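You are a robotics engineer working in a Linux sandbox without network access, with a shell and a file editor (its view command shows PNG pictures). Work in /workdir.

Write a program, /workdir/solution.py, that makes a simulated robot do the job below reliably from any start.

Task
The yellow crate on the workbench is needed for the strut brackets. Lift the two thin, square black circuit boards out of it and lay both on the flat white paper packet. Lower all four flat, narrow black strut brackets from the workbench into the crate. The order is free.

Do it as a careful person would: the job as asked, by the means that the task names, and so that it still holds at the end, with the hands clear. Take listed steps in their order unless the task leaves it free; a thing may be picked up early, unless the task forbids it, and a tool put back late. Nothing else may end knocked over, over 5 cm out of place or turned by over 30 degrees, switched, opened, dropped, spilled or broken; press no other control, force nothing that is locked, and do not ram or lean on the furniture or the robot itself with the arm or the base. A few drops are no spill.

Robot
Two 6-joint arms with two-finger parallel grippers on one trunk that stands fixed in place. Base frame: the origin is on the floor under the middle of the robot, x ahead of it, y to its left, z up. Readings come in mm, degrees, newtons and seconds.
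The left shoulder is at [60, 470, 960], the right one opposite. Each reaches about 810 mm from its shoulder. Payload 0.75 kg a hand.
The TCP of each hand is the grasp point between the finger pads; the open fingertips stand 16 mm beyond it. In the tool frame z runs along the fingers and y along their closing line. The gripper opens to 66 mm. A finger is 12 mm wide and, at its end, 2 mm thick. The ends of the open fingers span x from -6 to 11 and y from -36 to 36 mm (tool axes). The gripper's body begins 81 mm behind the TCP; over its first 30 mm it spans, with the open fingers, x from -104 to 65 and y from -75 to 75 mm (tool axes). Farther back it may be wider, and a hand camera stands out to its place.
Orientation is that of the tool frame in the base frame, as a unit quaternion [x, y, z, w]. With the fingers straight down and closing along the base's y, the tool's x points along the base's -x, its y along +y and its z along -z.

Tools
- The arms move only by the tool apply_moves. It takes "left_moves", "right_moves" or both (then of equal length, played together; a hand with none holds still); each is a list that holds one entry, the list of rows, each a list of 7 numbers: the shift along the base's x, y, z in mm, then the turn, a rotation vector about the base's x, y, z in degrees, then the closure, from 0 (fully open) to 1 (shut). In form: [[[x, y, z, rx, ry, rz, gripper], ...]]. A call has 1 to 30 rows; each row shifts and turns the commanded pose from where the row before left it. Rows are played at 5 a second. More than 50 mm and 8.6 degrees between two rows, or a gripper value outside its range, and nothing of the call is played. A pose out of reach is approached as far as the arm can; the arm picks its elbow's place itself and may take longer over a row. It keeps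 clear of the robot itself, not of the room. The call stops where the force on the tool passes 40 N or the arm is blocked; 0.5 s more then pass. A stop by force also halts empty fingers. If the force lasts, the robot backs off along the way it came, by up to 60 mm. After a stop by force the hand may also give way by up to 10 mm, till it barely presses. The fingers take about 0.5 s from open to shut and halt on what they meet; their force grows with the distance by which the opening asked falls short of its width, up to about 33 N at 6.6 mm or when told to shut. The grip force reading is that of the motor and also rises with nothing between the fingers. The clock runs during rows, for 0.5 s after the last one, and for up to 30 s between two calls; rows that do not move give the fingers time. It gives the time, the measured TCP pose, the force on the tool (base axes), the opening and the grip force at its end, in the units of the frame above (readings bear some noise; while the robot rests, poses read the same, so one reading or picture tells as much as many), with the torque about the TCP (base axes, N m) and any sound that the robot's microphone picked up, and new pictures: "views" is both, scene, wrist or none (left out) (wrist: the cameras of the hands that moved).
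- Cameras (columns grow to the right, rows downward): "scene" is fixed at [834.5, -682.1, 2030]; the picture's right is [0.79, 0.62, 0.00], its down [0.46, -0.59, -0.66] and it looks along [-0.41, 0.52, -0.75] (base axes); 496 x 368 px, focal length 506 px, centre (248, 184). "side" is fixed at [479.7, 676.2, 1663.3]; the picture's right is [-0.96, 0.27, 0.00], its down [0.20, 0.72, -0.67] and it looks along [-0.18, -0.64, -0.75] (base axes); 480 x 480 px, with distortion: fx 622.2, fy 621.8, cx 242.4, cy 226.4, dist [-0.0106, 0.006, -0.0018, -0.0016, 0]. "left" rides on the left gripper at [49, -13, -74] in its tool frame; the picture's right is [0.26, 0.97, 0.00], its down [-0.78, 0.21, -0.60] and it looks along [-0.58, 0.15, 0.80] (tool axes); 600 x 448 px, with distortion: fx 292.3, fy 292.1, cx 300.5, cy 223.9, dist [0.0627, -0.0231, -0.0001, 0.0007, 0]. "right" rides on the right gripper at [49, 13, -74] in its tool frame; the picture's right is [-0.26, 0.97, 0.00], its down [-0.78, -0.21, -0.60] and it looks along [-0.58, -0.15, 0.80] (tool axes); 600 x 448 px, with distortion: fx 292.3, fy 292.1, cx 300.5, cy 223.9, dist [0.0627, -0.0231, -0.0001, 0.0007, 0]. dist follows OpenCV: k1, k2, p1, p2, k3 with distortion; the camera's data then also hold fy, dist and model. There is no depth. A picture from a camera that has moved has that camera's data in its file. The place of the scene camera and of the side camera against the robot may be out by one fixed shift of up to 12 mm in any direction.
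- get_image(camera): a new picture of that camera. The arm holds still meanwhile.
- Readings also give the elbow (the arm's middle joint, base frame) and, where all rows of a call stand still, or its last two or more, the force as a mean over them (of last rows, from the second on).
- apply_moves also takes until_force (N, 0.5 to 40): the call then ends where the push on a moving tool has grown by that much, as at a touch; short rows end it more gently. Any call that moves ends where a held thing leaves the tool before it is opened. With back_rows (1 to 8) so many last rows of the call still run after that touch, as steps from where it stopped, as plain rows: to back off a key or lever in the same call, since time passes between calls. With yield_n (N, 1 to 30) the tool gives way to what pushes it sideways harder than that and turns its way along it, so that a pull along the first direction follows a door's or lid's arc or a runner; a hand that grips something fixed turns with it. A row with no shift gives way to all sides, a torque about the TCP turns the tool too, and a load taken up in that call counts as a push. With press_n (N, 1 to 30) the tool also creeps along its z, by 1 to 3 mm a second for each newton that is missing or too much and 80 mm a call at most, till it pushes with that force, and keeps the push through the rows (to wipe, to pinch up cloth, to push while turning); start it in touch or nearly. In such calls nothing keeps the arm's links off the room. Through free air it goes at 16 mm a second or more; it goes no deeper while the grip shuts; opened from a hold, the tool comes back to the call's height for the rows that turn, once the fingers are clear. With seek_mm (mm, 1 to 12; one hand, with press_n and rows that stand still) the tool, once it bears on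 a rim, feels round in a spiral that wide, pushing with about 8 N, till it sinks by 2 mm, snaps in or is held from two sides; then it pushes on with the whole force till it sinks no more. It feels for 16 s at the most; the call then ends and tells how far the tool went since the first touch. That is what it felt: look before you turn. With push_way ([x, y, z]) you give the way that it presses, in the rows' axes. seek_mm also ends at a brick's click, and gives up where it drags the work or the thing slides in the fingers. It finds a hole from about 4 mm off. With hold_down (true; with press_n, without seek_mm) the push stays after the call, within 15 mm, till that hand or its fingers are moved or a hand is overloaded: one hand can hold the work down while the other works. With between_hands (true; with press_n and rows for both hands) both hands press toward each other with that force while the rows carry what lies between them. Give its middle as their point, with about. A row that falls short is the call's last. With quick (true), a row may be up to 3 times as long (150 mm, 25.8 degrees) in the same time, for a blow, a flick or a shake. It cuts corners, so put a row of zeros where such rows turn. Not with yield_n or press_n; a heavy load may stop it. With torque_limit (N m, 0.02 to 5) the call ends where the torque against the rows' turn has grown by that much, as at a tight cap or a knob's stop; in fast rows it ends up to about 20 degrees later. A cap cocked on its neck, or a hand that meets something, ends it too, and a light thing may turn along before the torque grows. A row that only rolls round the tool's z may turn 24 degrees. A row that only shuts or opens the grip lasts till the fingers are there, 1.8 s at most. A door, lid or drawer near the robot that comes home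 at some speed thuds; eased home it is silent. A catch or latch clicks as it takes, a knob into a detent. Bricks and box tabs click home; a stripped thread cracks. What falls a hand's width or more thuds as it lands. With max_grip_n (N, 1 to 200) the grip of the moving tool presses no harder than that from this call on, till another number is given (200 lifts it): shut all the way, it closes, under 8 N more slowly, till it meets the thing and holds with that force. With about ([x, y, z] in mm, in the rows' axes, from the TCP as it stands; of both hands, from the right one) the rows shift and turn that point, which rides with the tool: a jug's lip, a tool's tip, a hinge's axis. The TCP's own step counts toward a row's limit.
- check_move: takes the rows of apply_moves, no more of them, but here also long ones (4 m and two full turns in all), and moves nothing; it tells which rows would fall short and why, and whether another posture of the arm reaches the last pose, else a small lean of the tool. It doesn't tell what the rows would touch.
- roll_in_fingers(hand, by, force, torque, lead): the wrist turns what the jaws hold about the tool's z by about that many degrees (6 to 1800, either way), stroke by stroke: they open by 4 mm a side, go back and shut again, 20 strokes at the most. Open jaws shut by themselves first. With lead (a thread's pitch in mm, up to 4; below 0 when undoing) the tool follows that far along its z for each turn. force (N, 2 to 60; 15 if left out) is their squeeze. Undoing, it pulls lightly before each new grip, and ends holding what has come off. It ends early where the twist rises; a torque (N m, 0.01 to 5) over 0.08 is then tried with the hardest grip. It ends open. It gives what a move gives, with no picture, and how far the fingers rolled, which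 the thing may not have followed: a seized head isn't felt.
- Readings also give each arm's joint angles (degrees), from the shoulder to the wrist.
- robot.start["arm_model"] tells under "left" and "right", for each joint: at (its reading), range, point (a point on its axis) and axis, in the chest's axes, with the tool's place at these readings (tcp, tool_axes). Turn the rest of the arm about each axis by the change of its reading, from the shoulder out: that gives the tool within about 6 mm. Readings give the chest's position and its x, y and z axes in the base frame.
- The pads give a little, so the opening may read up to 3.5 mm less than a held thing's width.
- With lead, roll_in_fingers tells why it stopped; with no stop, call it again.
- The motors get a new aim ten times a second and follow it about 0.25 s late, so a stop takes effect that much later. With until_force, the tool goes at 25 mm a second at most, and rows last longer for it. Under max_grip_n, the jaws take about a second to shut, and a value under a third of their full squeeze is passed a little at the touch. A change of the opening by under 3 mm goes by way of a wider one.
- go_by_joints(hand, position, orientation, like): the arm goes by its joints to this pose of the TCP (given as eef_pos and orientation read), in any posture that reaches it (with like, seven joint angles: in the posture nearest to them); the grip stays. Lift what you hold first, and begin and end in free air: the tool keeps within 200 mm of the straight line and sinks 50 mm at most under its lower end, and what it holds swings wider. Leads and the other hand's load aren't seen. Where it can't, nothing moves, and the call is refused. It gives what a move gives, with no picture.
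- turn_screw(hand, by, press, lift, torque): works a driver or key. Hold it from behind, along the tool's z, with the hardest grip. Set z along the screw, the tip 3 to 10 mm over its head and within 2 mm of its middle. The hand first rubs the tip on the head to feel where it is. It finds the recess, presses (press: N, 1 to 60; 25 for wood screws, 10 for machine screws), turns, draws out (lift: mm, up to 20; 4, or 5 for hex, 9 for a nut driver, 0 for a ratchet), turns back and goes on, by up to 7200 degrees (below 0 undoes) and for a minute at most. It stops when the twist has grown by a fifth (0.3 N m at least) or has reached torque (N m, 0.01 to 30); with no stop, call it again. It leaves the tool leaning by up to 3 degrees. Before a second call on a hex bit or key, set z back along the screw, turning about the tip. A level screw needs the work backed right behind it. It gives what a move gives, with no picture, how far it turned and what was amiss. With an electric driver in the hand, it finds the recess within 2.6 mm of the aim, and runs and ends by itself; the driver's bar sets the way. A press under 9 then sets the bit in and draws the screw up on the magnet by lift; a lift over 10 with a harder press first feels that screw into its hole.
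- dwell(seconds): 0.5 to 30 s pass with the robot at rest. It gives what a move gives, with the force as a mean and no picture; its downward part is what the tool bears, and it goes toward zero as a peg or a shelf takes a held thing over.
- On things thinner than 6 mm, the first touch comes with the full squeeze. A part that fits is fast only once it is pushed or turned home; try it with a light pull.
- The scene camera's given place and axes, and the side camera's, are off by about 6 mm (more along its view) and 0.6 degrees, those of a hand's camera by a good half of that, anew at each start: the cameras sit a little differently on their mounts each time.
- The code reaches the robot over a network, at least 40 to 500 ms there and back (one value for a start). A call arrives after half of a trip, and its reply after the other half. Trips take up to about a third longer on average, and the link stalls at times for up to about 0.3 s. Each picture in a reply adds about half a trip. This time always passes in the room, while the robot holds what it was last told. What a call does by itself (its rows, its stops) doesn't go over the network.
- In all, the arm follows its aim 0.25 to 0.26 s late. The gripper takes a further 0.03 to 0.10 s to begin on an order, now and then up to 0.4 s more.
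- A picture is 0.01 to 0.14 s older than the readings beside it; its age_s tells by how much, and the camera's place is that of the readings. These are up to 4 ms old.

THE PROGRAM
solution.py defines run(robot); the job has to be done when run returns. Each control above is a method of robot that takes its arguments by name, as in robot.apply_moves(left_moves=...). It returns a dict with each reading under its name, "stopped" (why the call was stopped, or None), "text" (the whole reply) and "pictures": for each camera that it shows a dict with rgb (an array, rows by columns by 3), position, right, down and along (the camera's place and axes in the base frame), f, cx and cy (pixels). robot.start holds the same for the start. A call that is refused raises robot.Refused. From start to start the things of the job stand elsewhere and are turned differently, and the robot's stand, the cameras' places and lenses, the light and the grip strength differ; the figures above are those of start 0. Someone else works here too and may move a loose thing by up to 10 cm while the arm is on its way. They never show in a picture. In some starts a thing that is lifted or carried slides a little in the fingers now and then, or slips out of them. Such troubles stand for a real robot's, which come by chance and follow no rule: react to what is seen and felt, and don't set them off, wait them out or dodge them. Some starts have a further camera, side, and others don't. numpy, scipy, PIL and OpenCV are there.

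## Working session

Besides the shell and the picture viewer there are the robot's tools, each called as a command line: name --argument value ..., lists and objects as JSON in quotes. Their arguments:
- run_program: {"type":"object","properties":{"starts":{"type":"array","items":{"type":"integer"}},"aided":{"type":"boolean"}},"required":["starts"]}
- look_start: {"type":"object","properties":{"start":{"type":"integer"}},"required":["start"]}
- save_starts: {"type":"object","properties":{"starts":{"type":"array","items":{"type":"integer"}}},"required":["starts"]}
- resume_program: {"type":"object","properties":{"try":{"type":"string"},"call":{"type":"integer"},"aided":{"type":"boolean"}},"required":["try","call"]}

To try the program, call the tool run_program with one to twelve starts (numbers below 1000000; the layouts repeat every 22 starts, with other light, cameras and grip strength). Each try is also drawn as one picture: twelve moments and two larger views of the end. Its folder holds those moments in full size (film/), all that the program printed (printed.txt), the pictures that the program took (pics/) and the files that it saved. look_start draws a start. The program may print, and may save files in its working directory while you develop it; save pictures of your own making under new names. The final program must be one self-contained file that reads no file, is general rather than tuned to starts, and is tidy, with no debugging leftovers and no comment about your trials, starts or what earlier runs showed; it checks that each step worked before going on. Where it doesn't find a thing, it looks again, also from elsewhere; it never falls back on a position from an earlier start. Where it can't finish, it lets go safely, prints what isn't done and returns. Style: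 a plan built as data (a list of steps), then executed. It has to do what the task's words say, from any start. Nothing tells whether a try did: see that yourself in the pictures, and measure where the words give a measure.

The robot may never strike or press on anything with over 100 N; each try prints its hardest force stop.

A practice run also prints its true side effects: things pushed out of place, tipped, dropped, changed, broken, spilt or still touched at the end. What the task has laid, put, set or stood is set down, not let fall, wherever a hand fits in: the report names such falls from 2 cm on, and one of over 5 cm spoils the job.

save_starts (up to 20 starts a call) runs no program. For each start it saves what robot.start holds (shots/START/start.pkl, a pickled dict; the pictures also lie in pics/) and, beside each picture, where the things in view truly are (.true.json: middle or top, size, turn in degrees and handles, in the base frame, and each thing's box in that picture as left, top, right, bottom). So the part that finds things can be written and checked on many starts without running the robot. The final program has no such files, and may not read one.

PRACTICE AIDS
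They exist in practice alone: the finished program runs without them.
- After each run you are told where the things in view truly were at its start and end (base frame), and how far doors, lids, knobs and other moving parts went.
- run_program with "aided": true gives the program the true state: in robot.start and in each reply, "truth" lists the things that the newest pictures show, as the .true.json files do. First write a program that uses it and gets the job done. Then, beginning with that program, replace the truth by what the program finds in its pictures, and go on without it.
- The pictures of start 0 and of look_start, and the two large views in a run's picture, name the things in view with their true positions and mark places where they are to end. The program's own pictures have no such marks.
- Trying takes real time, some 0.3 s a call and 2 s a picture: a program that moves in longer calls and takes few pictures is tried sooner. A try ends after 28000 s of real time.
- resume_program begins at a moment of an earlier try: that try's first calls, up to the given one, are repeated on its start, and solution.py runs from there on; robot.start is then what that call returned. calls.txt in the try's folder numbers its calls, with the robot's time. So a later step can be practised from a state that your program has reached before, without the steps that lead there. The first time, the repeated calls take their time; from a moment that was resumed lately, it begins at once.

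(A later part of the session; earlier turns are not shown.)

```bash
cd /workdir && grep -v ' move ' runs/008_start2/printed.txt | tail -n +12 | cut -c1-130 | grep -v 'opening [1-9]' | awk '/look/{print substr($0,1,100); next} {print}' | head -120
```

```text
[4 6s]   discovered bracket 7 [ 470.6 -147.  -127.5]
[4 6s] look 1 [ 414 -174 1062   18   -1    1] -s--ssss 
[6 10s] look 2 [ 435 -174 1006   64   -5    1] -k--ssss br0.90/0.95 br0.85/1.00 br0.84/0.76 br0.87/0
[8 13s] look 3 [ 512 -177 1029   33   11    0] -s--ksks pa0.83/0.98 br0.72/0.22 br0.81/0.54
[10 17s]   discovered crate 0 [394.8 -23.7   0. ]
[10 17s]   discovered board 3 [421.9 -21.6   0. ]
[10 17s]   discovered board 2 [369.9 -21.6   0. ]
[10 17s] look 4 [ 333  -31 1042   30    7    0] skssssss br0.83/0.94 br0.76/0.94 br0.70/0.73 br0.86/
[12 19s] look 5 [ 367  -58 1031   53    5    1] skssssks cr0.67/0.69 bo0.85/1.00 bo0.84/1.00 br0.86/
[15 24s] look 6 [414 -27 995   0  18   5] skksssks cr0.81/0.37 bo0.87/0.98 br0.85/0.99 br0.84/0.67 b
[17 28s] look 7 [417 -23 948   0  14   1] kksskkkk bo0.86/0.29 bo0.83/1.00
[22 32s] look 8 [418 -23 919   0  13   0] kksskkkk bo0.85/0.43 bo0.78/0.94
[23 34s]  aim board 3 [419.2 -21.5 905.9  -0.1  13.2  -0.2] cost 3.1
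[28 39s]   touch 1.4 off [-0.2  0.2  1.4  0.3  0.3  0.5] F [-2.0, -2.7, -4.7]
[29 40s]   opening 0.0 32.3 28.8
lay board 1 on the packet: the fingers missed the board
[34 49s] look 9 [ 371  -51 1041   53    7    0] ssssssks cr0.65/0.69 pa0.88/0.37 bo0.83/1.00 bo0.80/
[37 54s] look 10 [365 -20 994   1   9   4] sksskksk cr0.73/0.44 bo0.79/1.00 bo0.70/1.00 br0.70/0.46
[39 57s] look 11 [368 -22 946   1   6   0] kksskkkk bo0.71/0.94 bo0.57/1.00
[43 61s] look 12 [368 -22 917   1   5  -1] kksskkkk bo0.80/0.63 bo0.59/1.00
[43 61s]  aim board 2 [368.1 -22.1 905.3   1.2   4.9  -0.5] cost 3.1
[46 65s]   touch 8.1 off [ 1.4 -0.5  8.1 -0.1  0.   0. ] F [2.5, 2.9, -0.7]
lay board 1 on the packet: a finger came down on something beside the board
[50 71s] look 13 [ 368  -51 1035   53    6    0] skssssks cr0.66/0.69 bo0.84/1.00 bo0.81/1.00 br0.87
[53 76s] look 14 [366 -22 996   1   9   5] sksskksk cr0.73/0.44 bo0.80/1.00 bo0.69/1.00 br0.71/0.39
[55 79s] look 15 [366 -26 946   1   5   0] kksskkkk bo0.76/0.96 bo0.63/1.00
[58 82s] look 16 [368 -23 915   1   5  -1] kksskkkk bo0.82/0.62 bo0.58/1.00
[58 82s]  aim board 2 [368.  -22.1 905.2   1.    4.9  -0.2] cost 3.2
[61 85s]   touch 4.0 off [ 1.4 -0.1  4.  -0.1  0.1 -0.4] F [3.9, 5.4, -1.0]
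lay board 1 on the packet: a finger came down on something beside the board
[65 92s] look 17 [ 365  -51 1038   53    6    1] skssssks cr0.67/0.70 bo0.84/1.00 bo0.81/1.00 br0.87
[68 97s] look 18 [370 -21 992   1  10   4] sksssksk cr0.74/0.42 bo0.79/1.00 bo0.71/1.00 br0.78/0.40 
[70 100s] look 19 [368 -23 948   1   6   0] kksskkkk bo0.72/0.99 bo0.62/1.00
[74 104s] look 20 [370 -21 916   1   6   0] kksskkkk bo0.81/0.66 bo0.57/1.00
[74 104s]  aim board 2 [370.  -22.1 905.4   0.9   5.9  -0.4] cost 3.1
[77 107s]   touch 7.8 off [ 1.   0.4  7.8 -0.  -0.2 -0.1] F [-8.2, -12.5, -5.6]
lay board 1 on the packet: a finger came down on something beside the board
[81 114s] look 21 [ 367  -53 1043   53    7    0] ssssssks cr0.67/0.71 pa0.90/0.35 bo0.84/1.00 bo0.8
[84 119s] look 22 [370 -22 988   1   9   5] sksskksk cr0.74/0.41 bo0.80/1.00 bo0.72/1.00 br0.70/0.36
[86 122s] look 23 [371 -21 948   1   6   1] kksskkkk bo0.73/1.00 bo0.64/1.00
[90 126s] look 24 [372 -22 920   1   5  -1] kksskkkk bo0.72/0.96 bo0.57/1.00
[90 126s]  aim board 2 [370.7 -22.3 905.3   0.8   5.2  -0.3] cost 3.2
[96 132s]   touch 1.8 off [ 0.5 -0.2  1.8 -0.1  0.1  0.3] F [2.2, 3.2, -0.1]
[97 133s]   opening 0.0 38.9 28.7
[100 138s] look 25 [ 524 -188 1041   31   12    0] kk-kkkks br0.73/0.23
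[102 141s] look 26 [ 568 -187  997    6   18    5] ks-kkkkk pa0.84/0.32
[104 144s] look 27 [ 568 -191  954    6   13    2] ks-kkkkk pa0.93/0.23
[106 147s]  aim packet 1 [ 567.1 -188.8  909.5    5.7    9.7    1.1] cost 0.4
[109 149s]   touch 8.8 off [-0.  -0.   8.8  0.3 -0.1 -0.2] F [4.9, 2.7, -0.7]
[112 153s] look 28 [ 566 -189  998    6   18    4] ksskkkkk pa0.88/0.56 bo0.74/0.73
[112 153s] PLACED 392,-21,1 570,-157,-89 561,-190,6 420,-22,0 432,-155,140 476,-186,-127 427,-206,-125 477,-141,-125
[115 159s] look 29 [ 365  -50 1037   53    6    0] skssssks cr0.78/0.70 bo0.64/0.44 bo0.80/1.00 br0.
[118 164s] look 30 [414 -22 994   1  19   4] skksssks cr0.80/0.37 bo0.81/0.98 br0.86/0.99 br0.85/0.6
[120 167s] look 31 [417 -22 948   1  15   0] kkkskkkk bo0.77/1.00
[125 172s] look 32 [420 -20 922   1  14   0] kkkskkkk bo0.73/1.00
[125 172s]  aim board 3 [418.4 -20.4 906.2   1.   14.   -0.7] cost 3.7
[131 178s]   touch 1.8 off [-1.5 -0.8  1.8 -0.   0.1  0.2] F [-4.2, -6.2, -5.7]
[132 180s]   opening 0.0 38.9 29.4
[135 184s] look 33 [ 523 -184 1034   31   12    0] kks-kkks bo0.78/0.36 br0.79/0.26
[137 187s] look 34 [ 567 -131  994   14   25    3] kss-kkkk pa0.83/0.33 bo0.82/0.61
[139 190s] look 35 [ 565 -130  953   15   22    2] kss-kkkk pa0.90/0.33 bo0.83/0.93
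[142 193s]  aim packet 1 [ 567.6 -130.7  909.5   13.9   16.7    0.3] cost 0.8
[149 200s]   touch -2.8 off [ 0.4  0.3 -2.8  0.1  0.4  0.1] F [0.4, 1.5, 0.3]
[152 204s] look 36 [ 568 -130  997   14   25    4] kssskkkk pa0.83/0.44 bo0.79/0.59 bo0.75/0.66
[152 204s] PLACED 392,-19,1 572,-158,-89 563,-190,6 571,-130,13 432,-154,140 476,-185,-127 427,-205,-125 477,-140,-125
[155 209s] look 37 [ 429 -210 1001   55    8    0] kkkkssss br0.85/0.62 br0.80/0.97 br0.89/0.99 br0.
[157 212s] look 38 [ 422 -206  938   55    7    0] kkkkkkss br0.91/1.00 br0.86/0.90
[161 216s] look 39 [ 424 -207  913   56    7    0] kkkkkkss br0.89/0.99 br0.82/0.90
[161 216s]  aim bracket 6 [ 423.7 -206.9  900.7   55.3    7.7    0.1] cost 0.0
[167 222s]   touch 1.3 off [-1.1  1.   1.3  0.4  1.3 -0.4] F [-5.3, -3.7, -3.8]
[168 224s]   opening 0.0 13.0 28.7
[171 228s] look 40 [ 363  -46 1033   53    6    0] ssksss-s cr0.84/0.28 pa0.82/0.39 bo0.72/1.00 br0.
[173 232s] look 41 [423 -30 994   2  16   7] skkkss-s cr0.94/0.24 br0.85/0.99 br0.84/0.89 br0.84/0.6
[175 235s] look 42 [420 -29 948   2  12   3] kkkkss-k br0.78/0.70 br0.53/0.39
[177 238s]  aim crate 0 [421.3 -29.9 907.5   1.8  10.2   0.5] cost 0.6
[184 245s]   touch -0.6 off [-0.  -1.8 -0.6  0.1  0.7  0.5] F [15.3, 20.7, 7.1]
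[187 249s] look 43 [422 -34 985   2  14   4] skkkssss cr0.83/0.26 br0.85/0.99 br0.83/0.66 br0.78/0.9
[187 249s] PLACED 393,-22,1 573,-158,-89 563,-190,6 572,-131,13 432,-153,140 476,-185,-127 422,-31,-177 477,-140,-126
[190 255s] look 44 [ 473 -191  998   52    9    1] ksssssks pa0.83/0.38 bo0.90/0.41 bo0.82/0.49 br0.
[192 258s] look 45 [ 474 -188  946   52   10    0] kkkssskk bo0.87/0.40 br0.92/0.94 br0.90/1.00
[195 261s] look 46 [ 472 -188  912   52    8    1] kkkksskk br0.89/0.51 br0.90/0.98
[195 261s]  aim bracket 5 [ 472.8 -187.   900.9   52.3    9.9    0.4] cost 0.2
[200 266s]   touch 3.7 off [ 4.6 -1.2  3.7  0.4  0.8 -0.2] F [-8.6, -5.9, -4.2]
[201 268s]   opening 0.0 12.8 29.1
[204 272s] look 47 [ 368  -51 1037   53    7    0] sssss-ks cr0.83/0.31 pa0.85/0.43 bo0.60/0.50 bo0.
[206 276s] look 48 [365 -11 990   4  11   7] skkks-kk cr0.93/0.27 br0.83/0.61
[208 279s] look 49 [365 -10 952   4   8   3] kkkkk-kk 
[210 282s]  aim crate 0 [367.4 -10.9 911.    3.6   7.8   2.7] cost 0.7
[217 288s]   touch -1.3 off [ 1.2 -0.2 -1.3  0.2  0.5  0.3] F [-6.1, -10.5, -5.4]
[220 292s] look 50 [369 -12 994   3  10   5] skkksssk cr0.82/0.32 br0.87/0.59 br0.88/0.96 br0.68/0.3
[220 292s] PLACED 393,-22,0 573,-158,-89 565,-192,6 572,-131,14 432,-154,140 367,-10,-175 422,-31,-177 477,-141,-126
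[223 298s] look 51 [ 480 -142  992   54    7    0] ksskkkks pa0.80/0.49 bo0.68/1.00 br0.90/0.99
[225 301s] look 52 [ 480 -141  947   54    8    0] kkskskks bo0.67/0.74 br0.93/0.27 br0.89/0.98
[228 304s] look 53 [ 477 -141  910   54    7    0] kkskskks bo0.89/0.36 br0.86/0.53 br0.92/0.95
[228 304s]  aim bracket 7 [ 477.3 -140.1  900.7   53.7    7.7    0.1] cost 0.0
[231 307s]   touch 4.4 off [-0.3 -0.4  4.4  0.3 -0.3  0.1] F [0.3, 1.4, -0.5]
lower bracket 3 into the crate: a finger came down on something beside the bracket
[235 312s] look 54 [ 478 -139  997   54    8    0] ksskkkks pa0.82/0.51 bo0.67/1.00 br0.91/0.99
[237 315s] look 55 [ 478 -138  948   54    8    0] kkskskks bo0.66/0.77 br0.85/0.27 br0.91/0.97
[240 318s] look 56 [ 477 -141  912   54    7    0] kkkkskks br0.90/0.54 br0.91/0.95
[240 318s]  aim bracket 7 [ 477.2 -140.   900.7   53.8    7.7    0.1] cost 0.0
[246 324s]   touch 0.4 off [ 0.4 -0.8  0.4 -0.2  1.2 -0.3] F [11.2, 7.7, 5.0]
[247 326s]   opening 0.0 12.8 29.1
[250 330s] look 57 [ 366  -53 1038   53    6    1] ssssssk- cr0.57/0.29 pa0.86/0.42 bo0.61/0.51 bo0.
[252 334s] look 58 [362 -36 991   3   5   2] skkkksk- cr0.74/0.24 br0.90/0.49
[254 336s] look 59 [361 -39 948   2   2  -2] kkkkksk- br0.94/0.39
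[256 339s]  aim crate 0 [361.8 -38.8 910.3   2.6  -0.2  -3.7] cost 2.1
[265 348s]   touch -4.7 off [-0.6 -0.7 -4.7 -0.1  0.8  0.9] F [10.2, 13.0, 2.4]
[268 353s] look 60 [360 -40 987   2   3   0] skkkksss cr0.64/0.31 br0.93/0.72 br0.85/0.49 br0.90/0.7
[268 353s] PLACED 392,-24,2 574,-158,-89 565,-191,6 573,-131,13 433,-153,140 367,-10,-175 422,-31,-177 360,-39,-177
[271 358s] look 61 [ 433 -155 1002  -38    6    0] kkkkskkk br0.90/1.00
[273 361s] look 62 [ 429 -154  944  -39    6    0] kkkkskkk br0.91/0.99
[276 364s] look 63 [ 433 -155  915  -38    6   -1] kkkkskkk br0.88/0.98
[276 364s]  aim bracket 4 [ 432.7 -153.6  900.5  -38.6    6.     0. ] cost 0.7
[283 371s]   touch 1.7 off [ 0.9  0.8  1.7 -0.   0.   0.8] F [-9.3, -9.0, -3.6]
[284 372s]   opening 0.0 12.8 28.6
[287 379s] look 64 [ 367  -55 1035   53    6    1] ssss-sks cr0.55/0.28 pa0.82/0.38 bo0.61/0.52 bo0.
[289 383s] look 65 [424 -32 994   6  16   6] skkk-ksk cr0.90/0.24 br0.85/0.23
[291 386s] look 66 [425 -31 952   5  13   3] kkkk-kkk 
[293 388s]  aim crate 0 [425.2 -31.9 909.6   5.5  10.4   1.2] cost 4.4
```

View /workdir/runs/008_start2/film.png

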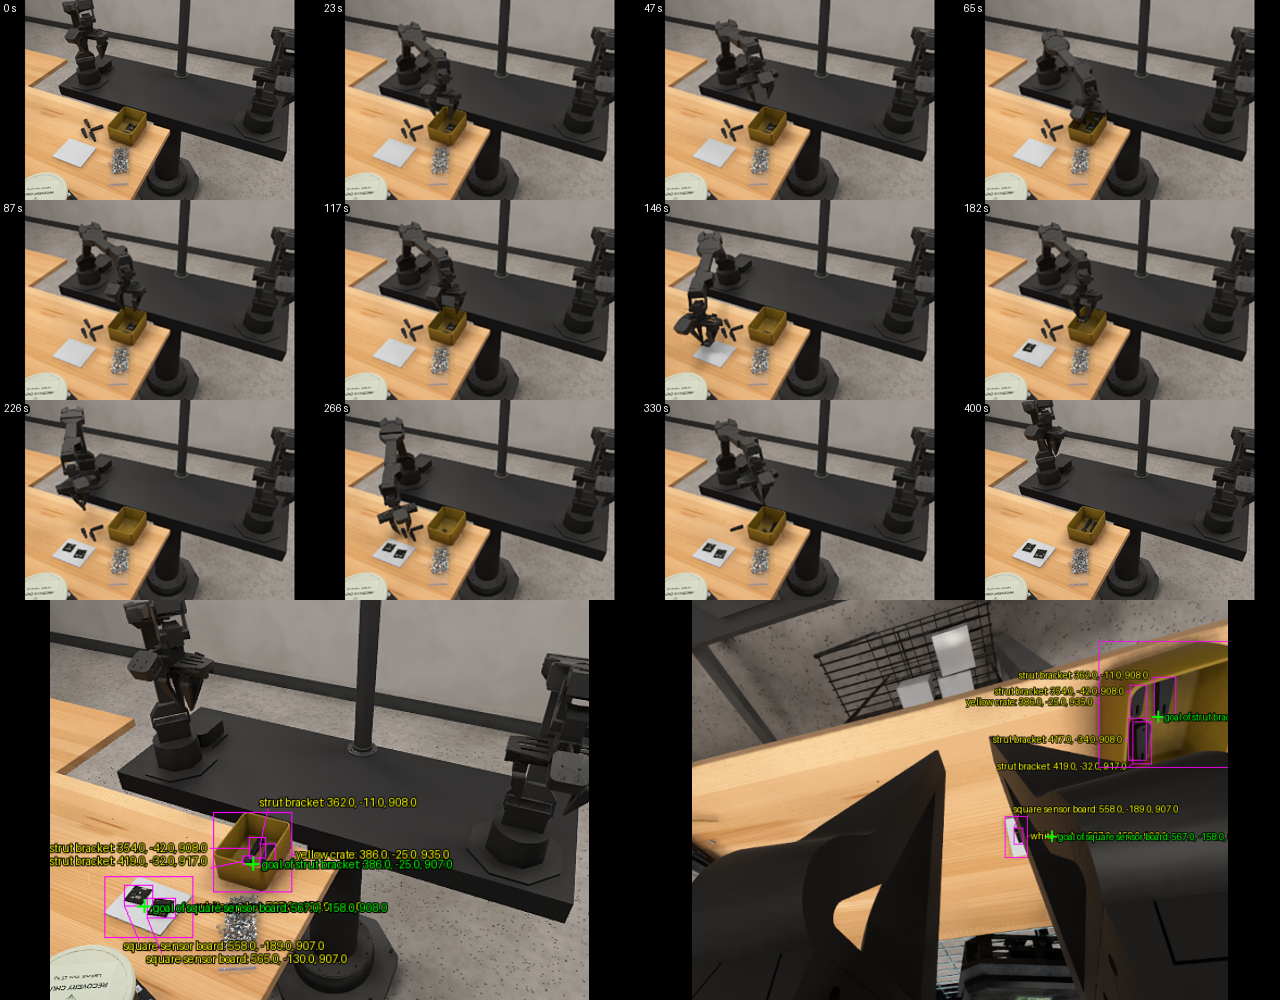

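```bash
cd /workdir && wc -l src/*.py && cat src/a_geometry.py
```

```text
  214 src/a_geometry.py
  369 src/b_vision.py
  282 src/c_arm.py
  160 src/d_plan.py
  240 src/e_job.py
   66 src/z_debug.py
 1331 total
"""Lay the crate's two circuit boards on the paper packet, then lower the four brackets into it.

The fixed cameras tell roughly where things are. The hand camera then fits the known outlines of
the things, which gives their places against the fingers and also the arm's own pose error.
Lengths are in mm, angles in degrees. A hand pose is (x, y, z, yaw, lean, roll) of the middle of
the fingertips; lean turns about the closing line, so that both tips stay at one height.
"""
from dataclasses import dataclass
from typing import Callable, NamedTuple

import cv2
import numpy as np
from scipy.ndimage import map_coordinates
from scipy.spatial.transform import Rotation

# ---------------------------------------------------------------------------------- geometry

BENCH_Z = 900.0
UP = np.array([0.0, 0.0, 1.0])
FINGERS_DOWN = np.diag([-1.0, 1.0, -1.0])


class Setback(Exception):
    """A step did not work this time; it may be tried again."""


def turn(rotation_vector):
    return Rotation.from_rotvec(rotation_vector, degrees=True).as_matrix()


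def turn_of(matrix):
    return Rotation.from_matrix(matrix).as_rotvec(degrees=True)


def wrap(angle, period=360.0):
    return (angle + period / 2) % period - period / 2


def heading(yaw):
    return np.stack([np.cos(np.radians(yaw)), np.sin(np.radians(yaw))], axis=-1)


def ramp(value, zero, one):
    return np.clip((value - zero) / (one - zero), 0.0, 1.0)


def axes_of(pose):
    """The tool's axes (as columns) for one hand pose or many."""
    angles = np.asarray(pose)[..., 3:] * [1, -1, 1]
    return Rotation.from_euler("ZYX", angles, degrees=True).as_matrix() @ FINGERS_DOWN


def raised(pose, height):
    return pose + [0, 0, height, 0, 0, 0]


def carried(place, old, new):
    """Where a place (x, y, yaw) gets to when what it rides on goes from one place to another."""
    change = new[2] - old[2]
    return np.r_[new[:2] + turn(UP * change)[:2, :2] @ (place[:2] - old[:2]), place[2] + change]


def rounded_outline(length, width, radius, narrow_width=None):
    """Corner points of a rounded rectangle; its end at -x may be narrower."""
    corners = []
    for quarter, (sx, sy) in enumerate([(1, 1), (-1, 1), (-1, -1), (1, -1)]):
        across = narrow_width if narrow_width and sx < 0 else width
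        arc = radius * heading(90 * quarter + np.linspace(0, 90, 5 if radius else 1))
        corners.append(arc + [sx * (length / 2 - radius), sy * (across / 2 - radius)])
    return np.concatenate(corners)


def along_outline(outline, spacing):
    """Evenly spaced points on a closed outline."""
    closed = np.vstack([outline, outline[:1]])
    run = np.r_[0, np.cumsum(np.linalg.norm(np.diff(closed, axis=0), axis=1))]
    at = np.arange(0, run[-1], spacing)
    return np.stack([np.interp(at, run, column) for column in closed.T], axis=1)


def at_heights(outline, *heights):
    return np.concatenate([np.c_[outline, np.full(len(outline), z)] for z in heights])


def grid(xs, ys):
    return np.stack(np.meshgrid(xs, ys), axis=-1)


# ------------------------------------------------------------------------------------ things

@dataclass(eq=False)
class Kind:
    name: str
    count: int
    outline: np.ndarray
    height: float
    symmetry: float          # the smallest turn that maps the outline onto itself
    cell: float              # size of a cell of the top view in which it is searched
    width: float = 0.0       # what the fingers close on
    play: float = 0.0        # the room that the fingers leave on each side as they come down

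    @property
    def half(self):
        return self.outline.max(axis=0)

    @property
    def corners(self):
        return at_heights(self.outline, 0.0, self.height)


CRATE = Kind("crate", 1, rounded_outline(139.8, 109.6, 11), 70.0, 180, 2.0)
PACKET = Kind("packet", 1, rounded_outline(129.6, 99.7, 0), 4.7, 180, 2.0)
BOARD = Kind("board", 2, rounded_outline(40, 40, 0), 1.5, 90, 1.0, width=40.0, play=4.5)
BRACKET = Kind("bracket", 4, rounded_outline(56, 16.4, 4.9, 10.5), 8.5, 360, 1.0, width=14.0, play=7.0)
KINDS = (CRATE, PACKET, BOARD, BRACKET)
CRATE_INSIDE = CRATE.half - 3.0
CRATE_FLOOR = 4.7
RIM_Z = BENCH_Z + CRATE.height


class Thing:
    """One thing of the job. Its place (x, y, yaw) is a part of the world's estimate."""

    def __init__(self, world, kind, slot):
        self.world, self.kind, self.slot = world, kind, slot
        self.known = False       # its place is known
        self.in_sight = False    # the newest hand picture showed it

    @property
    def place(self):
        return self.world.mean[self.slot]

    @property
    def xy(self):
        return self.place[:2].copy()

    @property
    def base(self):
        return BENCH_Z if self.kind in (CRATE, PACKET) else self.world.ground(self.xy)

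    @property
    def heaped(self):
        """Brackets in the crate may lie on one another, so that their outlines tell little."""
        return self.kind is BRACKET and self.lies_on(self.world.crate, -5)

    def to_world(self, points):
        return points @ turn(UP * self.place[2]).T + [*self.xy, self.base]

    def to_local(self, points):
        return (points - [*self.xy, self.base]) @ turn(UP * self.place[2])

    def margin(self, xy):
        """How far points lie inside its outline; below zero outside."""
        local = (np.asarray(xy)[..., :2] - self.xy) @ turn(UP * self.place[2])[:2, :2]
        return (self.kind.half - np.abs(local)).min(axis=-1)

    def lies_on(self, other, margin=0.0):
        corners = self.to_world(self.kind.corners)
        return self.known and other.known and other.margin(corners).min() > margin


# -------------------------------------------------------------------------------------- hand

TIP = np.array([2.8, 0.0, 16.0])     # middle of the fingertips in the tool frame
FULL_OPENING = 66.0
FINGER_LENGTH = 97.0
# A finger's section at distances from its tip: its two sides, and its back beyond the opening.
FINGER_DEPTHS = (0.0, 48.0, 60.0, 72.0, FINGER_LENGTH)
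FINGER_LOW_X = (-4.8, -22.6, -27.0, -31.5, -31.5)
FINGER_HIGH_X = (4.8, 21.0, 25.0, 25.0, 25.0)
FINGER_BACK = (2.5, 24.0, 24.0, 24.0, 24.0)
HAND_BOXES = (((-32, -75, -200), (28, 75, -FINGER_LENGTH)),      # slide rail
              ((25, -28, -112), (67, 28, -84)),                  # camera
              ((-120, -30, -170), (-30, 30, -116)))              # mount opposite the camera


def finger_hull(side, opening, margin, length=FINGER_LENGTH):
    """Corner points of one finger in the hand's frame, grown by a margin."""
    points = []
    for depth in (-margin, *[d for d in FINGER_DEPTHS[1:] if d < length], length):
        low, high, back = (np.interp(depth, FINGER_DEPTHS, profile)
                           for profile in (FINGER_LOW_X, FINGER_HIGH_X, FINGER_BACK))
        points += [(x, side * (opening / 2 + y), -depth)
                   for x in (low - margin, high + margin) for y in (-margin, back + margin)]
    return np.array(points)


def fingertip_edges(opening):
    """Points on the outline of both fingertips as the hand camera sees them, each with the
    direction of its edge and a direction into the finger."""
    points, directions, inward = [], [], []
    for side in (-1, 1):
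        mirror = np.array([1, side, 1])
        for start, direction, steps in (((4.8, 0, 0), (-1, 0, 0), np.linspace(1.5, 8, 10)),
                                        ((4.8, 3.3, 0), (0.2, 0.45, -1), np.linspace(2, 22, 10)),
                                        ((-4.7, 0, 0), (-0.37, 0.1, -1), np.linspace(2, 22, 10))):
            line = np.array(start) + steps[:, None] * direction
            points.append((line + [0, opening / 2, 0]) * mirror)
            directions.append(np.tile(direction * mirror, (len(steps), 1)))
            inward.append((np.array([0, 3, -14]) - line) * mirror)
    return tuple(np.concatenate(part).astype(float) for part in (points, directions, inward))


def hand_distance(points, opening):
    """Distance of points, given in the hand's frame, from the hand and the gap of its jaws."""
    x, across, depth = points[..., 0], np.abs(points[..., 1]), -points[..., 2]
    distance = np.maximum.reduce([np.interp(depth, FINGER_DEPTHS, FINGER_LOW_X) - x,
                                  x - np.interp(depth, FINGER_DEPTHS, FINGER_HIGH_X),
                                  across - opening / 2 - np.interp(depth, FINGER_DEPTHS, FINGER_BACK),
                                  -depth])
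    for low, high in HAND_BOXES:
        distance = np.minimum(distance, np.maximum(low - points, points - high).max(axis=-1))
    return distance
```

```bash
cd /workdir && cat src/b_vision.py
```

```text
# ------------------------------------------------------------------------------------ vision

# Colour weights that are higher on a thing than on what surrounds it.
DARKER, GREYER, YELLOWER, BLUER = (-0.5, -0.5, 0), (-0.5, -0.5, 1), (0, 1, -1.6), (-1, 0, 1)


class Match(NamedTuple):
    place: np.ndarray
    quality: float       # 1 where all of the thing and its border that is in view looks as it should
    in_view: float       # the share of the thing, or of its border if less, that is in view


class View:
    """One picture, the place of its camera, and what each pixel looks like."""

    def __init__(self, picture):
        self.rgb = picture["rgb"].astype(np.float32)
        self.eye = np.array(picture["position"], float)
        self.axes = Rotation.from_matrix(
            np.array([picture["right"], picture["down"], picture["along"]]).T).as_matrix()
        self.focal = np.array([picture["f"], picture.get("fy", picture["f"])])
        self.centre = np.array([picture["cx"], picture["cy"]])
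        self.lens = picture.get("dist", np.zeros(5))
        self.free = np.ones(self.rgb.shape[:2], np.float32)

        red, green, blue = cv2.split(cv2.GaussianBlur(self.rgb, (0, 0), 0.7) + 2)
        blueness = blue / green
        wooden = (blueness > 0.62) & (blue < 0.8 * red) & (green > 0.68 * red) & (green > 70)
        self.level, warmth = ((np.median(green[wooden]), np.median((red - blue)[wooden]))
                              if wooden.mean() > 0.02 else (200.0, 80.0))
        light = green / self.level
        self.yellow = (ramp(blueness, 0.64, 0.52) * ramp(green / red, 0.6, 0.68)
                       * ramp(light, 0.05, 0.1) * ramp(light, 1.0, 0.8))
        self.white = ramp(blue / red, 0.8, 0.9) * ramp(light, 0.45, 0.65)
        glossy = ramp((red - blue) / warmth, 0.6, 0.35) * ramp(light, 0.75, 0.55)
        self.dark = np.maximum(ramp(light, 0.56, 0.38), glossy) * (1 - self.yellow)
        self.wood = ramp(blue / red, 0.9, 0.8) * np.clip(1 - self.dark - self.yellow, 0, 1)
        self.grey = ramp(blueness, 0.62, 0.82)

    def depth(self, points):
        return (points - self.eye) @ self.axes[:, 2]

    def project(self, points):
        local = (points - self.eye) @ self.axes
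        flat = local[..., :2] / np.maximum(local[..., 2:], 3.0)
        x, y = flat[..., 0], flat[..., 1]
        k1, k2, p1, p2, k3 = self.lens
        r2 = np.minimum(x * x + y * y, 2.5)
        skew = np.stack([2 * p1 * x * y + p2 * (r2 + 2 * x * x),
                         2 * p2 * x * y + p1 * (r2 + 2 * y * y)], axis=-1)
        scale = 1 + r2 * (k1 + r2 * (k2 + r2 * k3))
        return (flat * scale[..., None] + np.clip(skew, -0.05, 0.05)) * self.focal + self.centre

    def silhouette(self, corners):
        return cv2.convexHull(np.clip(self.project(corners), -2e4, 2e4).round().astype(np.int32))

    def blank_out(self, corners):
        """Ignore the part of the picture that a convex body covers."""
        cv2.fillConvexPoly(self.free, self.silhouette(corners), 0.0)

    def behind_crate(self, points, crate):
        """Which points, in the crate or around it, its walls hide."""
        if not crate.known:
            return np.zeros(points.shape[:-1], bool)
        start = crate.to_local(points)
        ray = crate.to_local(self.eye) - start + 1e-9
        at_rim = start + ray * ((CRATE.height - start[..., 2]) / ray[..., 2])[..., None]
        near = (np.r_[-CRATE.half - 3, -5] - start) / ray
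        far = (np.r_[CRATE.half + 3, CRATE.height + 2] - start) / ray
        enter, leave = np.minimum(near, far).max(axis=-1), np.maximum(near, far).min(axis=-1)
        return np.where((np.abs(start[..., :2]) < CRATE_INSIDE).all(axis=-1),
                        (np.abs(at_rim[..., :2]) > CRATE_INSIDE - 1.5).any(axis=-1),
                        (enter < leave) & (leave > 0))

    def top_view(self, thing, points):
        """For points on a plane: do they look like a thing, like its surroundings, and are they
        in view at all? Other known things hide them."""
        world, pixels = thing.world, np.clip(self.project(points), -9, 9999).astype(np.float32)

        def sample(layer):
            return cv2.remap(layer, pixels, None, cv2.INTER_LINEAR)

        if thing is world.crate:
            return sample(self.yellow), 1 - sample(self.yellow), sample(self.free) * (self.depth(points) > 20)
        free = self.free.copy()
        for part in world.parts:
            corners = part.to_world(part.kind.corners)
            if part.known and part is not thing and self.depth(corners).min() > 20:
                cv2.fillConvexPoly(free, self.silhouette(corners), 0.0)
        seen = sample(free) * (self.depth(points) > 20) * ~self.behind_crate(points, world.crate)
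        if thing is world.packet:
            return sample(self.white), sample(self.wood), seen
        in_crate = world.crate.known & (world.crate.margin(points) > 0)
        on_packet = world.packet.known & (world.packet.margin(points) > -10)
        around = np.maximum(sample(self.wood), sample(self.white) * on_packet)
        return (np.where(in_crate, sample(self.grey), sample(self.dark)),
                np.where(in_crate, 1 - sample(self.grey), around), seen)

    def stencils(self, kind, middle, yaw, size):
        """Weights for the inside of a thing and for a border round it, in the top view."""
        corners = (kind.corners - UP * kind.height / 2) @ turn(UP * yaw).T + middle
        rays = corners - self.eye
        shadow = self.eye + rays * ((middle[2] - self.eye[2]) / np.minimum(rays[:, 2:], -10))
        hull = cv2.convexHull((((shadow - middle)[:, :2] / kind.cell + size) * 16).astype(np.int32))
        inside = np.zeros((2 * size + 1,) * 2, np.uint8)
        cv2.fillConvexPoly(inside, hull, 255, cv2.LINE_AA, 4)
        gap = cv2.distanceTransform((inside < 192).astype(np.uint8), cv2.DIST_L2, 3)
        border = ramp(gap, 0.0, 3.0) * ramp(gap, 7.0, 4.0)
        inside = (inside >= 192).astype(np.float32)
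        return inside / max(inside.sum(), 1), border / max(border.sum(), 1)

    def search(self, thing, xy, radius, yaws, count=1, pull=0.0):
        """The best matches for a thing near a point. With pull, a match pays for its distance
        from that point and from the middle one of the yaws."""
        kind = thing.kind
        middle = np.r_[xy, BENCH_Z + (kind.height / 2 if kind is CRATE else 5.5)]
        size = int((np.linalg.norm(kind.half) + kind.height) / kind.cell) + 8
        reach = int(radius / kind.cell)
        steps = np.arange(-reach - size, reach + size + 1) * kind.cell
        points = np.dstack([grid(steps, steps), np.zeros((len(steps),) * 2)]) + middle
        like, around, seen = self.top_view(thing, points)
        layers = [((2 * layer - 1) * seen).astype(np.float32) for layer in (like, around)]
        stencils = [self.stencils(kind, middle, yaw, size) for yaw in yaws]
        fits = np.array([sum(cv2.matchTemplate(layer, stencil, cv2.TM_CCORR)
                             for layer, stencil in zip(layers, pair)) for pair in stencils]) / 2
        places = points[size:-size, size:-size, :2]
        off_yaw = np.abs(wrap(np.asarray(yaws) - yaws[len(yaws) // 2], 180))
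        scores = fits - pull * (np.linalg.norm(places - xy, axis=-1) + off_yaw[:, None, None])
        matches = []
        for _ in range(count):
            k, row, column = np.unravel_index(scores.argmax(), scores.shape)
            patch = np.s_[row:row + 2 * size + 1, column:column + 2 * size + 1]
            agreeing = np.array([(layer[patch] * stencil).sum() for layer, stencil in zip(layers, stencils[k])])
            in_view = np.array([(seen[patch] * stencil).sum() for stencil in stencils[k]])
            matches.append(Match(np.r_[places[row, column], yaws[k]],
                                 (agreeing / np.maximum(in_view, 0.02)).min(), in_view.min()))
            offsets = (places - places[row, column]) @ turn(UP * yaws[k])[:2, :2]
            scores[:, (np.abs(offsets) < kind.half + 2).all(axis=-1)] = -9
        return matches

    def edge_pixels(self, points, directions, inward, contrast, reach):
        """Where the edges through these points really lie in the picture: which were found,
        their pixels, and their outward normals."""
        pixels = self.project(points)
        tangents = self.project(points + 1e-3 * directions) - pixels
        tangents /= np.linalg.norm(tangents, axis=1, keepdims=True) + 1e-12
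        normals = tangents[:, ::-1] * [-1, 1]
        normals *= -np.sign(((self.project(points + 1e-3 * inward) - pixels) * normals)
                            .sum(axis=1, keepdims=True))
        steps = np.arange(-reach - 1.5, reach + 1.6, 0.5)
        probes = pixels[:, None] + normals[:, None] * steps[:, None]
        layer = cv2.GaussianBlur(self.rgb @ np.float32(contrast), (0, 0), 0.8)

        def sample(image, at):
            return map_coordinates(image, [at[..., 1], at[..., 0]], order=1)

        profile = sum(sample(layer, probes + k * tangents[:, None]) for k in (-1, 0, 1)) / 3
        free = sample(self.free, probes) > 0.99
        fall = (profile[:, :-4] - profile[:, 4:]) * (free[:, :-4] & free[:, 4:])
        steps = steps[2:-2]
        peak = (fall * np.exp(-0.5 * (steps / reach) ** 2)).argmax(axis=1).clip(1, len(steps) - 2)
        before, top, after = (fall[np.arange(len(peak)), peak + k] for k in (-1, 0, 1))
        found = ((top > 0.04 * self.level) & (np.minimum(before, after) > 0)
                 & (top > np.maximum(before, after) - 1) & (self.depth(points) > 20))
        bend = np.minimum(before - 2 * top + after, -1e-3)
        offsets = steps[peak] + 0.5 * np.clip(0.5 * (before - after) / bend, -1, 1)
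        return found, pixels + normals * offsets[:, None], normals

    def outline_of(self, thing, reach):
        """Points of a thing's silhouette in its own frame, with the pixels and normals found."""
        corners = thing.to_world(thing.kind.corners)
        drop = np.maximum(self.eye[2] - corners[:, 2:], 1.0)
        flat = ((corners[:, :2] - self.eye[:2]) / drop).astype(np.float32)
        hull = corners[cv2.convexHull(flat, returnPoints=False)[:, 0]]
        spacing = 4 * np.linalg.norm(corners.mean(axis=0) - self.eye) / self.focal[0]
        points = along_outline(hull, spacing)
        directions = np.roll(points, -1, axis=0) - np.roll(points, 1, axis=0)
        straight = np.linalg.norm(directions, axis=1) > 1.85 * spacing
        crate = thing.world.crate
        if thing is not crate:
            straight &= ~self.behind_crate(points, crate)
        contrast = (YELLOWER if thing.kind is CRATE else BLUER if thing.kind is PACKET
                    else GREYER if thing.lies_on(crate) else DARKER)
        found, pixels, normals = self.edge_pixels(points, directions, corners.mean(axis=0) - points,
                                                  contrast, reach)
        found &= straight
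        return thing.to_local(points[found]), pixels[found], normals[found]

    def misfit(self, points, pixels, normals):
        """By how many pixels the edges found lie off, and how that changes as the points move."""
        expected = self.project(points)
        slopes = [((self.project(points + 0.01 * axis) - expected) * normals).sum(axis=1) / 0.01
                  for axis in np.eye(3)]
        return ((pixels - expected) * normals).sum(axis=1), np.stack(slopes, axis=1)

    def eye_from_fingertips(self, opening):
        """With the view placed in the hand's frame: where the camera really sits, or None."""
        points, directions, inward = fingertip_edges(opening)
        normals = self.edge_pixels(points, directions, inward, DARKER, 2)[2]
        shifts = np.stack(np.meshgrid(*[np.arange(-10, 10.1, 0.8)] * 3), axis=-1).reshape(-1, 3)
        pixels = self.project(points - shifts[:, None])
        light = cv2.GaussianBlur(self.rgb[..., 1], (0, 0), 1.0)
        outside, inside = (cv2.remap(light, (pixels + k * normals).astype(np.float32), None,
                                     cv2.INTER_LINEAR) for k in (2, -2))
        self.eye = self.eye + shifts[np.sqrt(np.maximum(outside - inside, 0)).sum(axis=1).argmax()]
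        for reach in (4, 3, 2, 2):
            found, pixels, normals = self.edge_pixels(points, directions, inward, DARKER, reach)
            errors, slopes = self.misfit(points, pixels, normals)
            weights = found / (1 + errors ** 2)
            self.eye = self.eye - np.linalg.solve((slopes.T * weights) @ slopes + np.eye(3),
                                                  (slopes.T * weights) @ errors)
        agreement = (found & (np.abs(errors) < 1)).reshape(2, 3, -1).mean(axis=2)
        return self.eye if agreement[:, 0].min() > 0.5 and agreement.mean() > 0.62 else None


class World:
    """A Kalman estimate of the places of the things and of each arm's pose error.

    An arm's error is six joint offsets, an offset in height, and a small remainder (a shift
    and a turn of the hand) that changes with the posture.
    """

    ARM_SPREAD = np.array([1.5, 1.5, 2, 3, 3, 3, 4, 1.5, 1.5, 1.2, 0.4, 0.4, 0.4])
    GOOD, POOR = 0.5, 0.25       # qualities of a match

    def __init__(self):
        kinds = [kind for kind in KINDS for _ in range(kind.count)]
        self.things = [Thing(self, kind, slice(3 * k, 3 * k + 3)) for k, kind in enumerate(kinds)]
        self.crate, self.packet, *self.parts = self.things
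        first, size = 3 * len(kinds), len(self.ARM_SPREAD)
        self.arm_slots = {"left": slice(first, first + size),
                          "right": slice(first + size, first + 2 * size)}
        self.mean = np.zeros(first + 2 * size)
        self.spread = np.diag(np.r_[np.ones(first), self.ARM_SPREAD, self.ARM_SPREAD] ** 2)

    def all(self, kind):
        return [thing for thing in self.things if thing.kind is kind]

    def ground(self, xy):
        """The height of what a part would rest on there."""
        for thing, height in ((self.crate, CRATE_FLOOR), (self.packet, PACKET.height)):
            if thing.known and thing.margin(xy) > 0:
                return BENCH_Z + height
        return BENCH_Z

    def put(self, thing, place):
        """Start a thing's estimate afresh; the parts that lie on it go along."""
        place = np.array(place, float)
        place[2] = thing.place[2] + wrap(place[2] - thing.place[2], thing.kind.symmetry)
        for part in self.parts if thing not in self.parts else []:
            if part.known and thing.margin(part.xy) > 0:
                self.put(part, carried(part.place, thing.place, place))
        self.mean[thing.slot] = place
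        self.spread[thing.slot, :] = self.spread[:, thing.slot] = 0
        self.spread[thing.slot, thing.slot] = np.diag([20.0, 20.0, 10.0]) ** 2
        thing.known = True

    def trust_position(self, slot, effect):
        """Take in that an arm's errors, whatever they do to the turn, shift the hand but little."""
        block = self.spread[slot, slot]
        block -= block @ effect.T @ np.linalg.solve(
            effect @ block @ effect.T + np.diag([8.0, 8.0, 8.0]) ** 2, effect @ block)

    def let_drift(self, slot, travel):
        """Allow for nudged things, and for the part of an arm's error that follows its posture."""
        keep = np.ones(len(self.mean))
        remainder = slice(slot.stop - 6, slot.stop)
        keep[remainder] = np.exp(-(travel + 0.5) / 30)
        noise = np.zeros(len(self.mean))
        noise[:3 * len(self.things)] = np.tile([1.5, 1.5, 1.0], len(self.things)) ** 2
        noise[remainder] = (1 - keep[remainder] ** 2) * self.ARM_SPREAD[-6:] ** 2
        self.mean *= keep
        self.spread = self.spread * np.outer(keep, keep) + np.diag(noise)

    def follow(self, view, thing):
        """Look for a thing at and near its known place. Forget the place if it is not there."""
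        kind, place = thing.kind, thing.place
        if kind is CRATE and view.eye[2] < RIM_Z + 80:
            return None
        for _ in range(3):
            yaws = place[2] + np.arange(-4, 5) * 4.0 / kind.cell
            if kind is BRACKET:
                yaws = np.r_[yaws[::2] + 180, yaws, yaws[::2] + 180]
            match = view.search(thing, place[:2], 12 * kind.cell, yaws, pull=0.002)[0]
            step, place = np.linalg.norm(match.place[:2] - place[:2]), match.place
            if step < 8 * kind.cell or match.in_view < 0.5:
                break
        visible = match.in_view > (0.15 if thing.margin(view.eye) > -50 else 0.35)
        if visible and match.quality > self.GOOD:
            return match
        inside = grid(*[np.linspace(-0.8, 0.8, 9) * half for half in kind.half])
        like, _, seen = view.top_view(thing, thing.to_world(np.dstack([inside, np.full((9, 9), kind.height / 2)])))
        if not thing.heaped and (((1 - like) * seen).mean() > 0.35 or visible and match.quality < self.POOR):
            thing.known = False
        return None

    def candidates(self, view, thing, xy, radius):
        """The places where a view shows a thing like this one that is not accounted for."""
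        kind = thing.kind
        if kind is CRATE:
            steps = np.arange(-radius, radius, 5.0)
            points = np.dstack([grid(steps, steps) + xy, np.full((len(steps),) * 2, RIM_Z - 35)])
            like, _, seen = view.top_view(thing, points)
            xy = points[..., :2].reshape(-1, 2)[cv2.blur(like * seen, (25, 25)).argmax()]
            radius = 70
        yaws = np.arange(0, kind.symmetry, 7.5 if kind is BRACKET else 5.0)
        return [match.place for match in view.search(thing, xy, radius, yaws, kind.count + 2)
                if match.quality > self.GOOD and match.in_view > (0.4 if kind.count == 1 else 0.6)]

    def discover(self, view, kind, xy, radius, held=None):
        """Look for the things of a kind whose places are not known; return those found."""
        missing = [thing for thing in self.all(kind) if not thing.known and thing is not held]
        found = []
        for place in self.candidates(view, missing[0], xy, radius)[:len(missing)] if missing else []:
            thing = min(missing, key=lambda thing: np.linalg.norm(thing.xy - place[:2]))
            self.put(thing, place)
            missing.remove(thing)
            found.append(thing)
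        return found

    def observe(self, view, arm):
        """Bring the estimate up to date from a picture of an arm's hand camera."""
        tip, axes = arm.hand()
        ahead = (tip + axes[:, 2] * (BENCH_Z - tip[2]) / axes[2, 2])[:2]
        guesses = {}
        for kind in KINDS:
            lost = [thing for thing in (self.crate, self.packet) if not thing.known]
            for thing in self.all(kind):
                if thing.known and not any(under.margin(thing.xy) > 0 for under in lost):
                    match = self.follow(view, thing)
                    if match:
                        if np.linalg.norm(match.place - thing.place) > 12:
                            self.put(thing, match.place)
                        guesses[thing] = match.place
            for thing in self.discover(view, kind, ahead, 90 + (tip[2] - BENCH_Z) * 0.7,
                                       arm.load and arm.load.thing):
                guesses[thing] = thing.place
        prior = self.mean.copy()
        for thing in self.things:
            thing.in_sight = thing in guesses
            if thing.in_sight and not thing.heaped:
                self.mean[thing.slot] += wrap(guesses[thing] - thing.place)
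        self.fit_outlines(view, arm, prior, [thing for thing in guesses if not thing.heaped])

    def fit_outlines(self, view, arm, prior, things):
        """The Kalman update, iterated: lay the things' silhouettes onto the picture's edges."""
        known = np.linalg.inv(self.spread)
        information = known
        for reach in (12, 8, 5, 3, 3):
            outlines = [view.outline_of(thing, reach) for thing in things]
            for _ in range(2):
                information, pull = known.copy(), known @ (prior - self.mean)
                tip, effect = arm.hand()[0], arm.error_effect()
                for thing, (local, pixels, normals) in zip(things, outlines):
                    points = thing.to_world(local)
                    errors, slopes = view.misfit(points, pixels, normals)
                    rows = np.zeros((len(points), len(self.mean)))
                    about_thing = np.cross(points - [*thing.xy, 0], slopes)[:, 2]
                    rows[:, thing.slot] = np.c_[slopes[:, :2], np.radians(about_thing)]
                    about_tip = np.radians(np.cross(points - tip, slopes))
                    rows[:, arm.slot] = -np.c_[slopes, about_tip] @ effect
                    weighted = rows.T / (1 + (4 * errors / reach) ** 2)
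                    information += weighted @ rows
                    pull += weighted @ errors
                self.mean += np.linalg.solve(information, pull)
                arm.place_camera(view)
        self.spread = np.linalg.inv(information)
```

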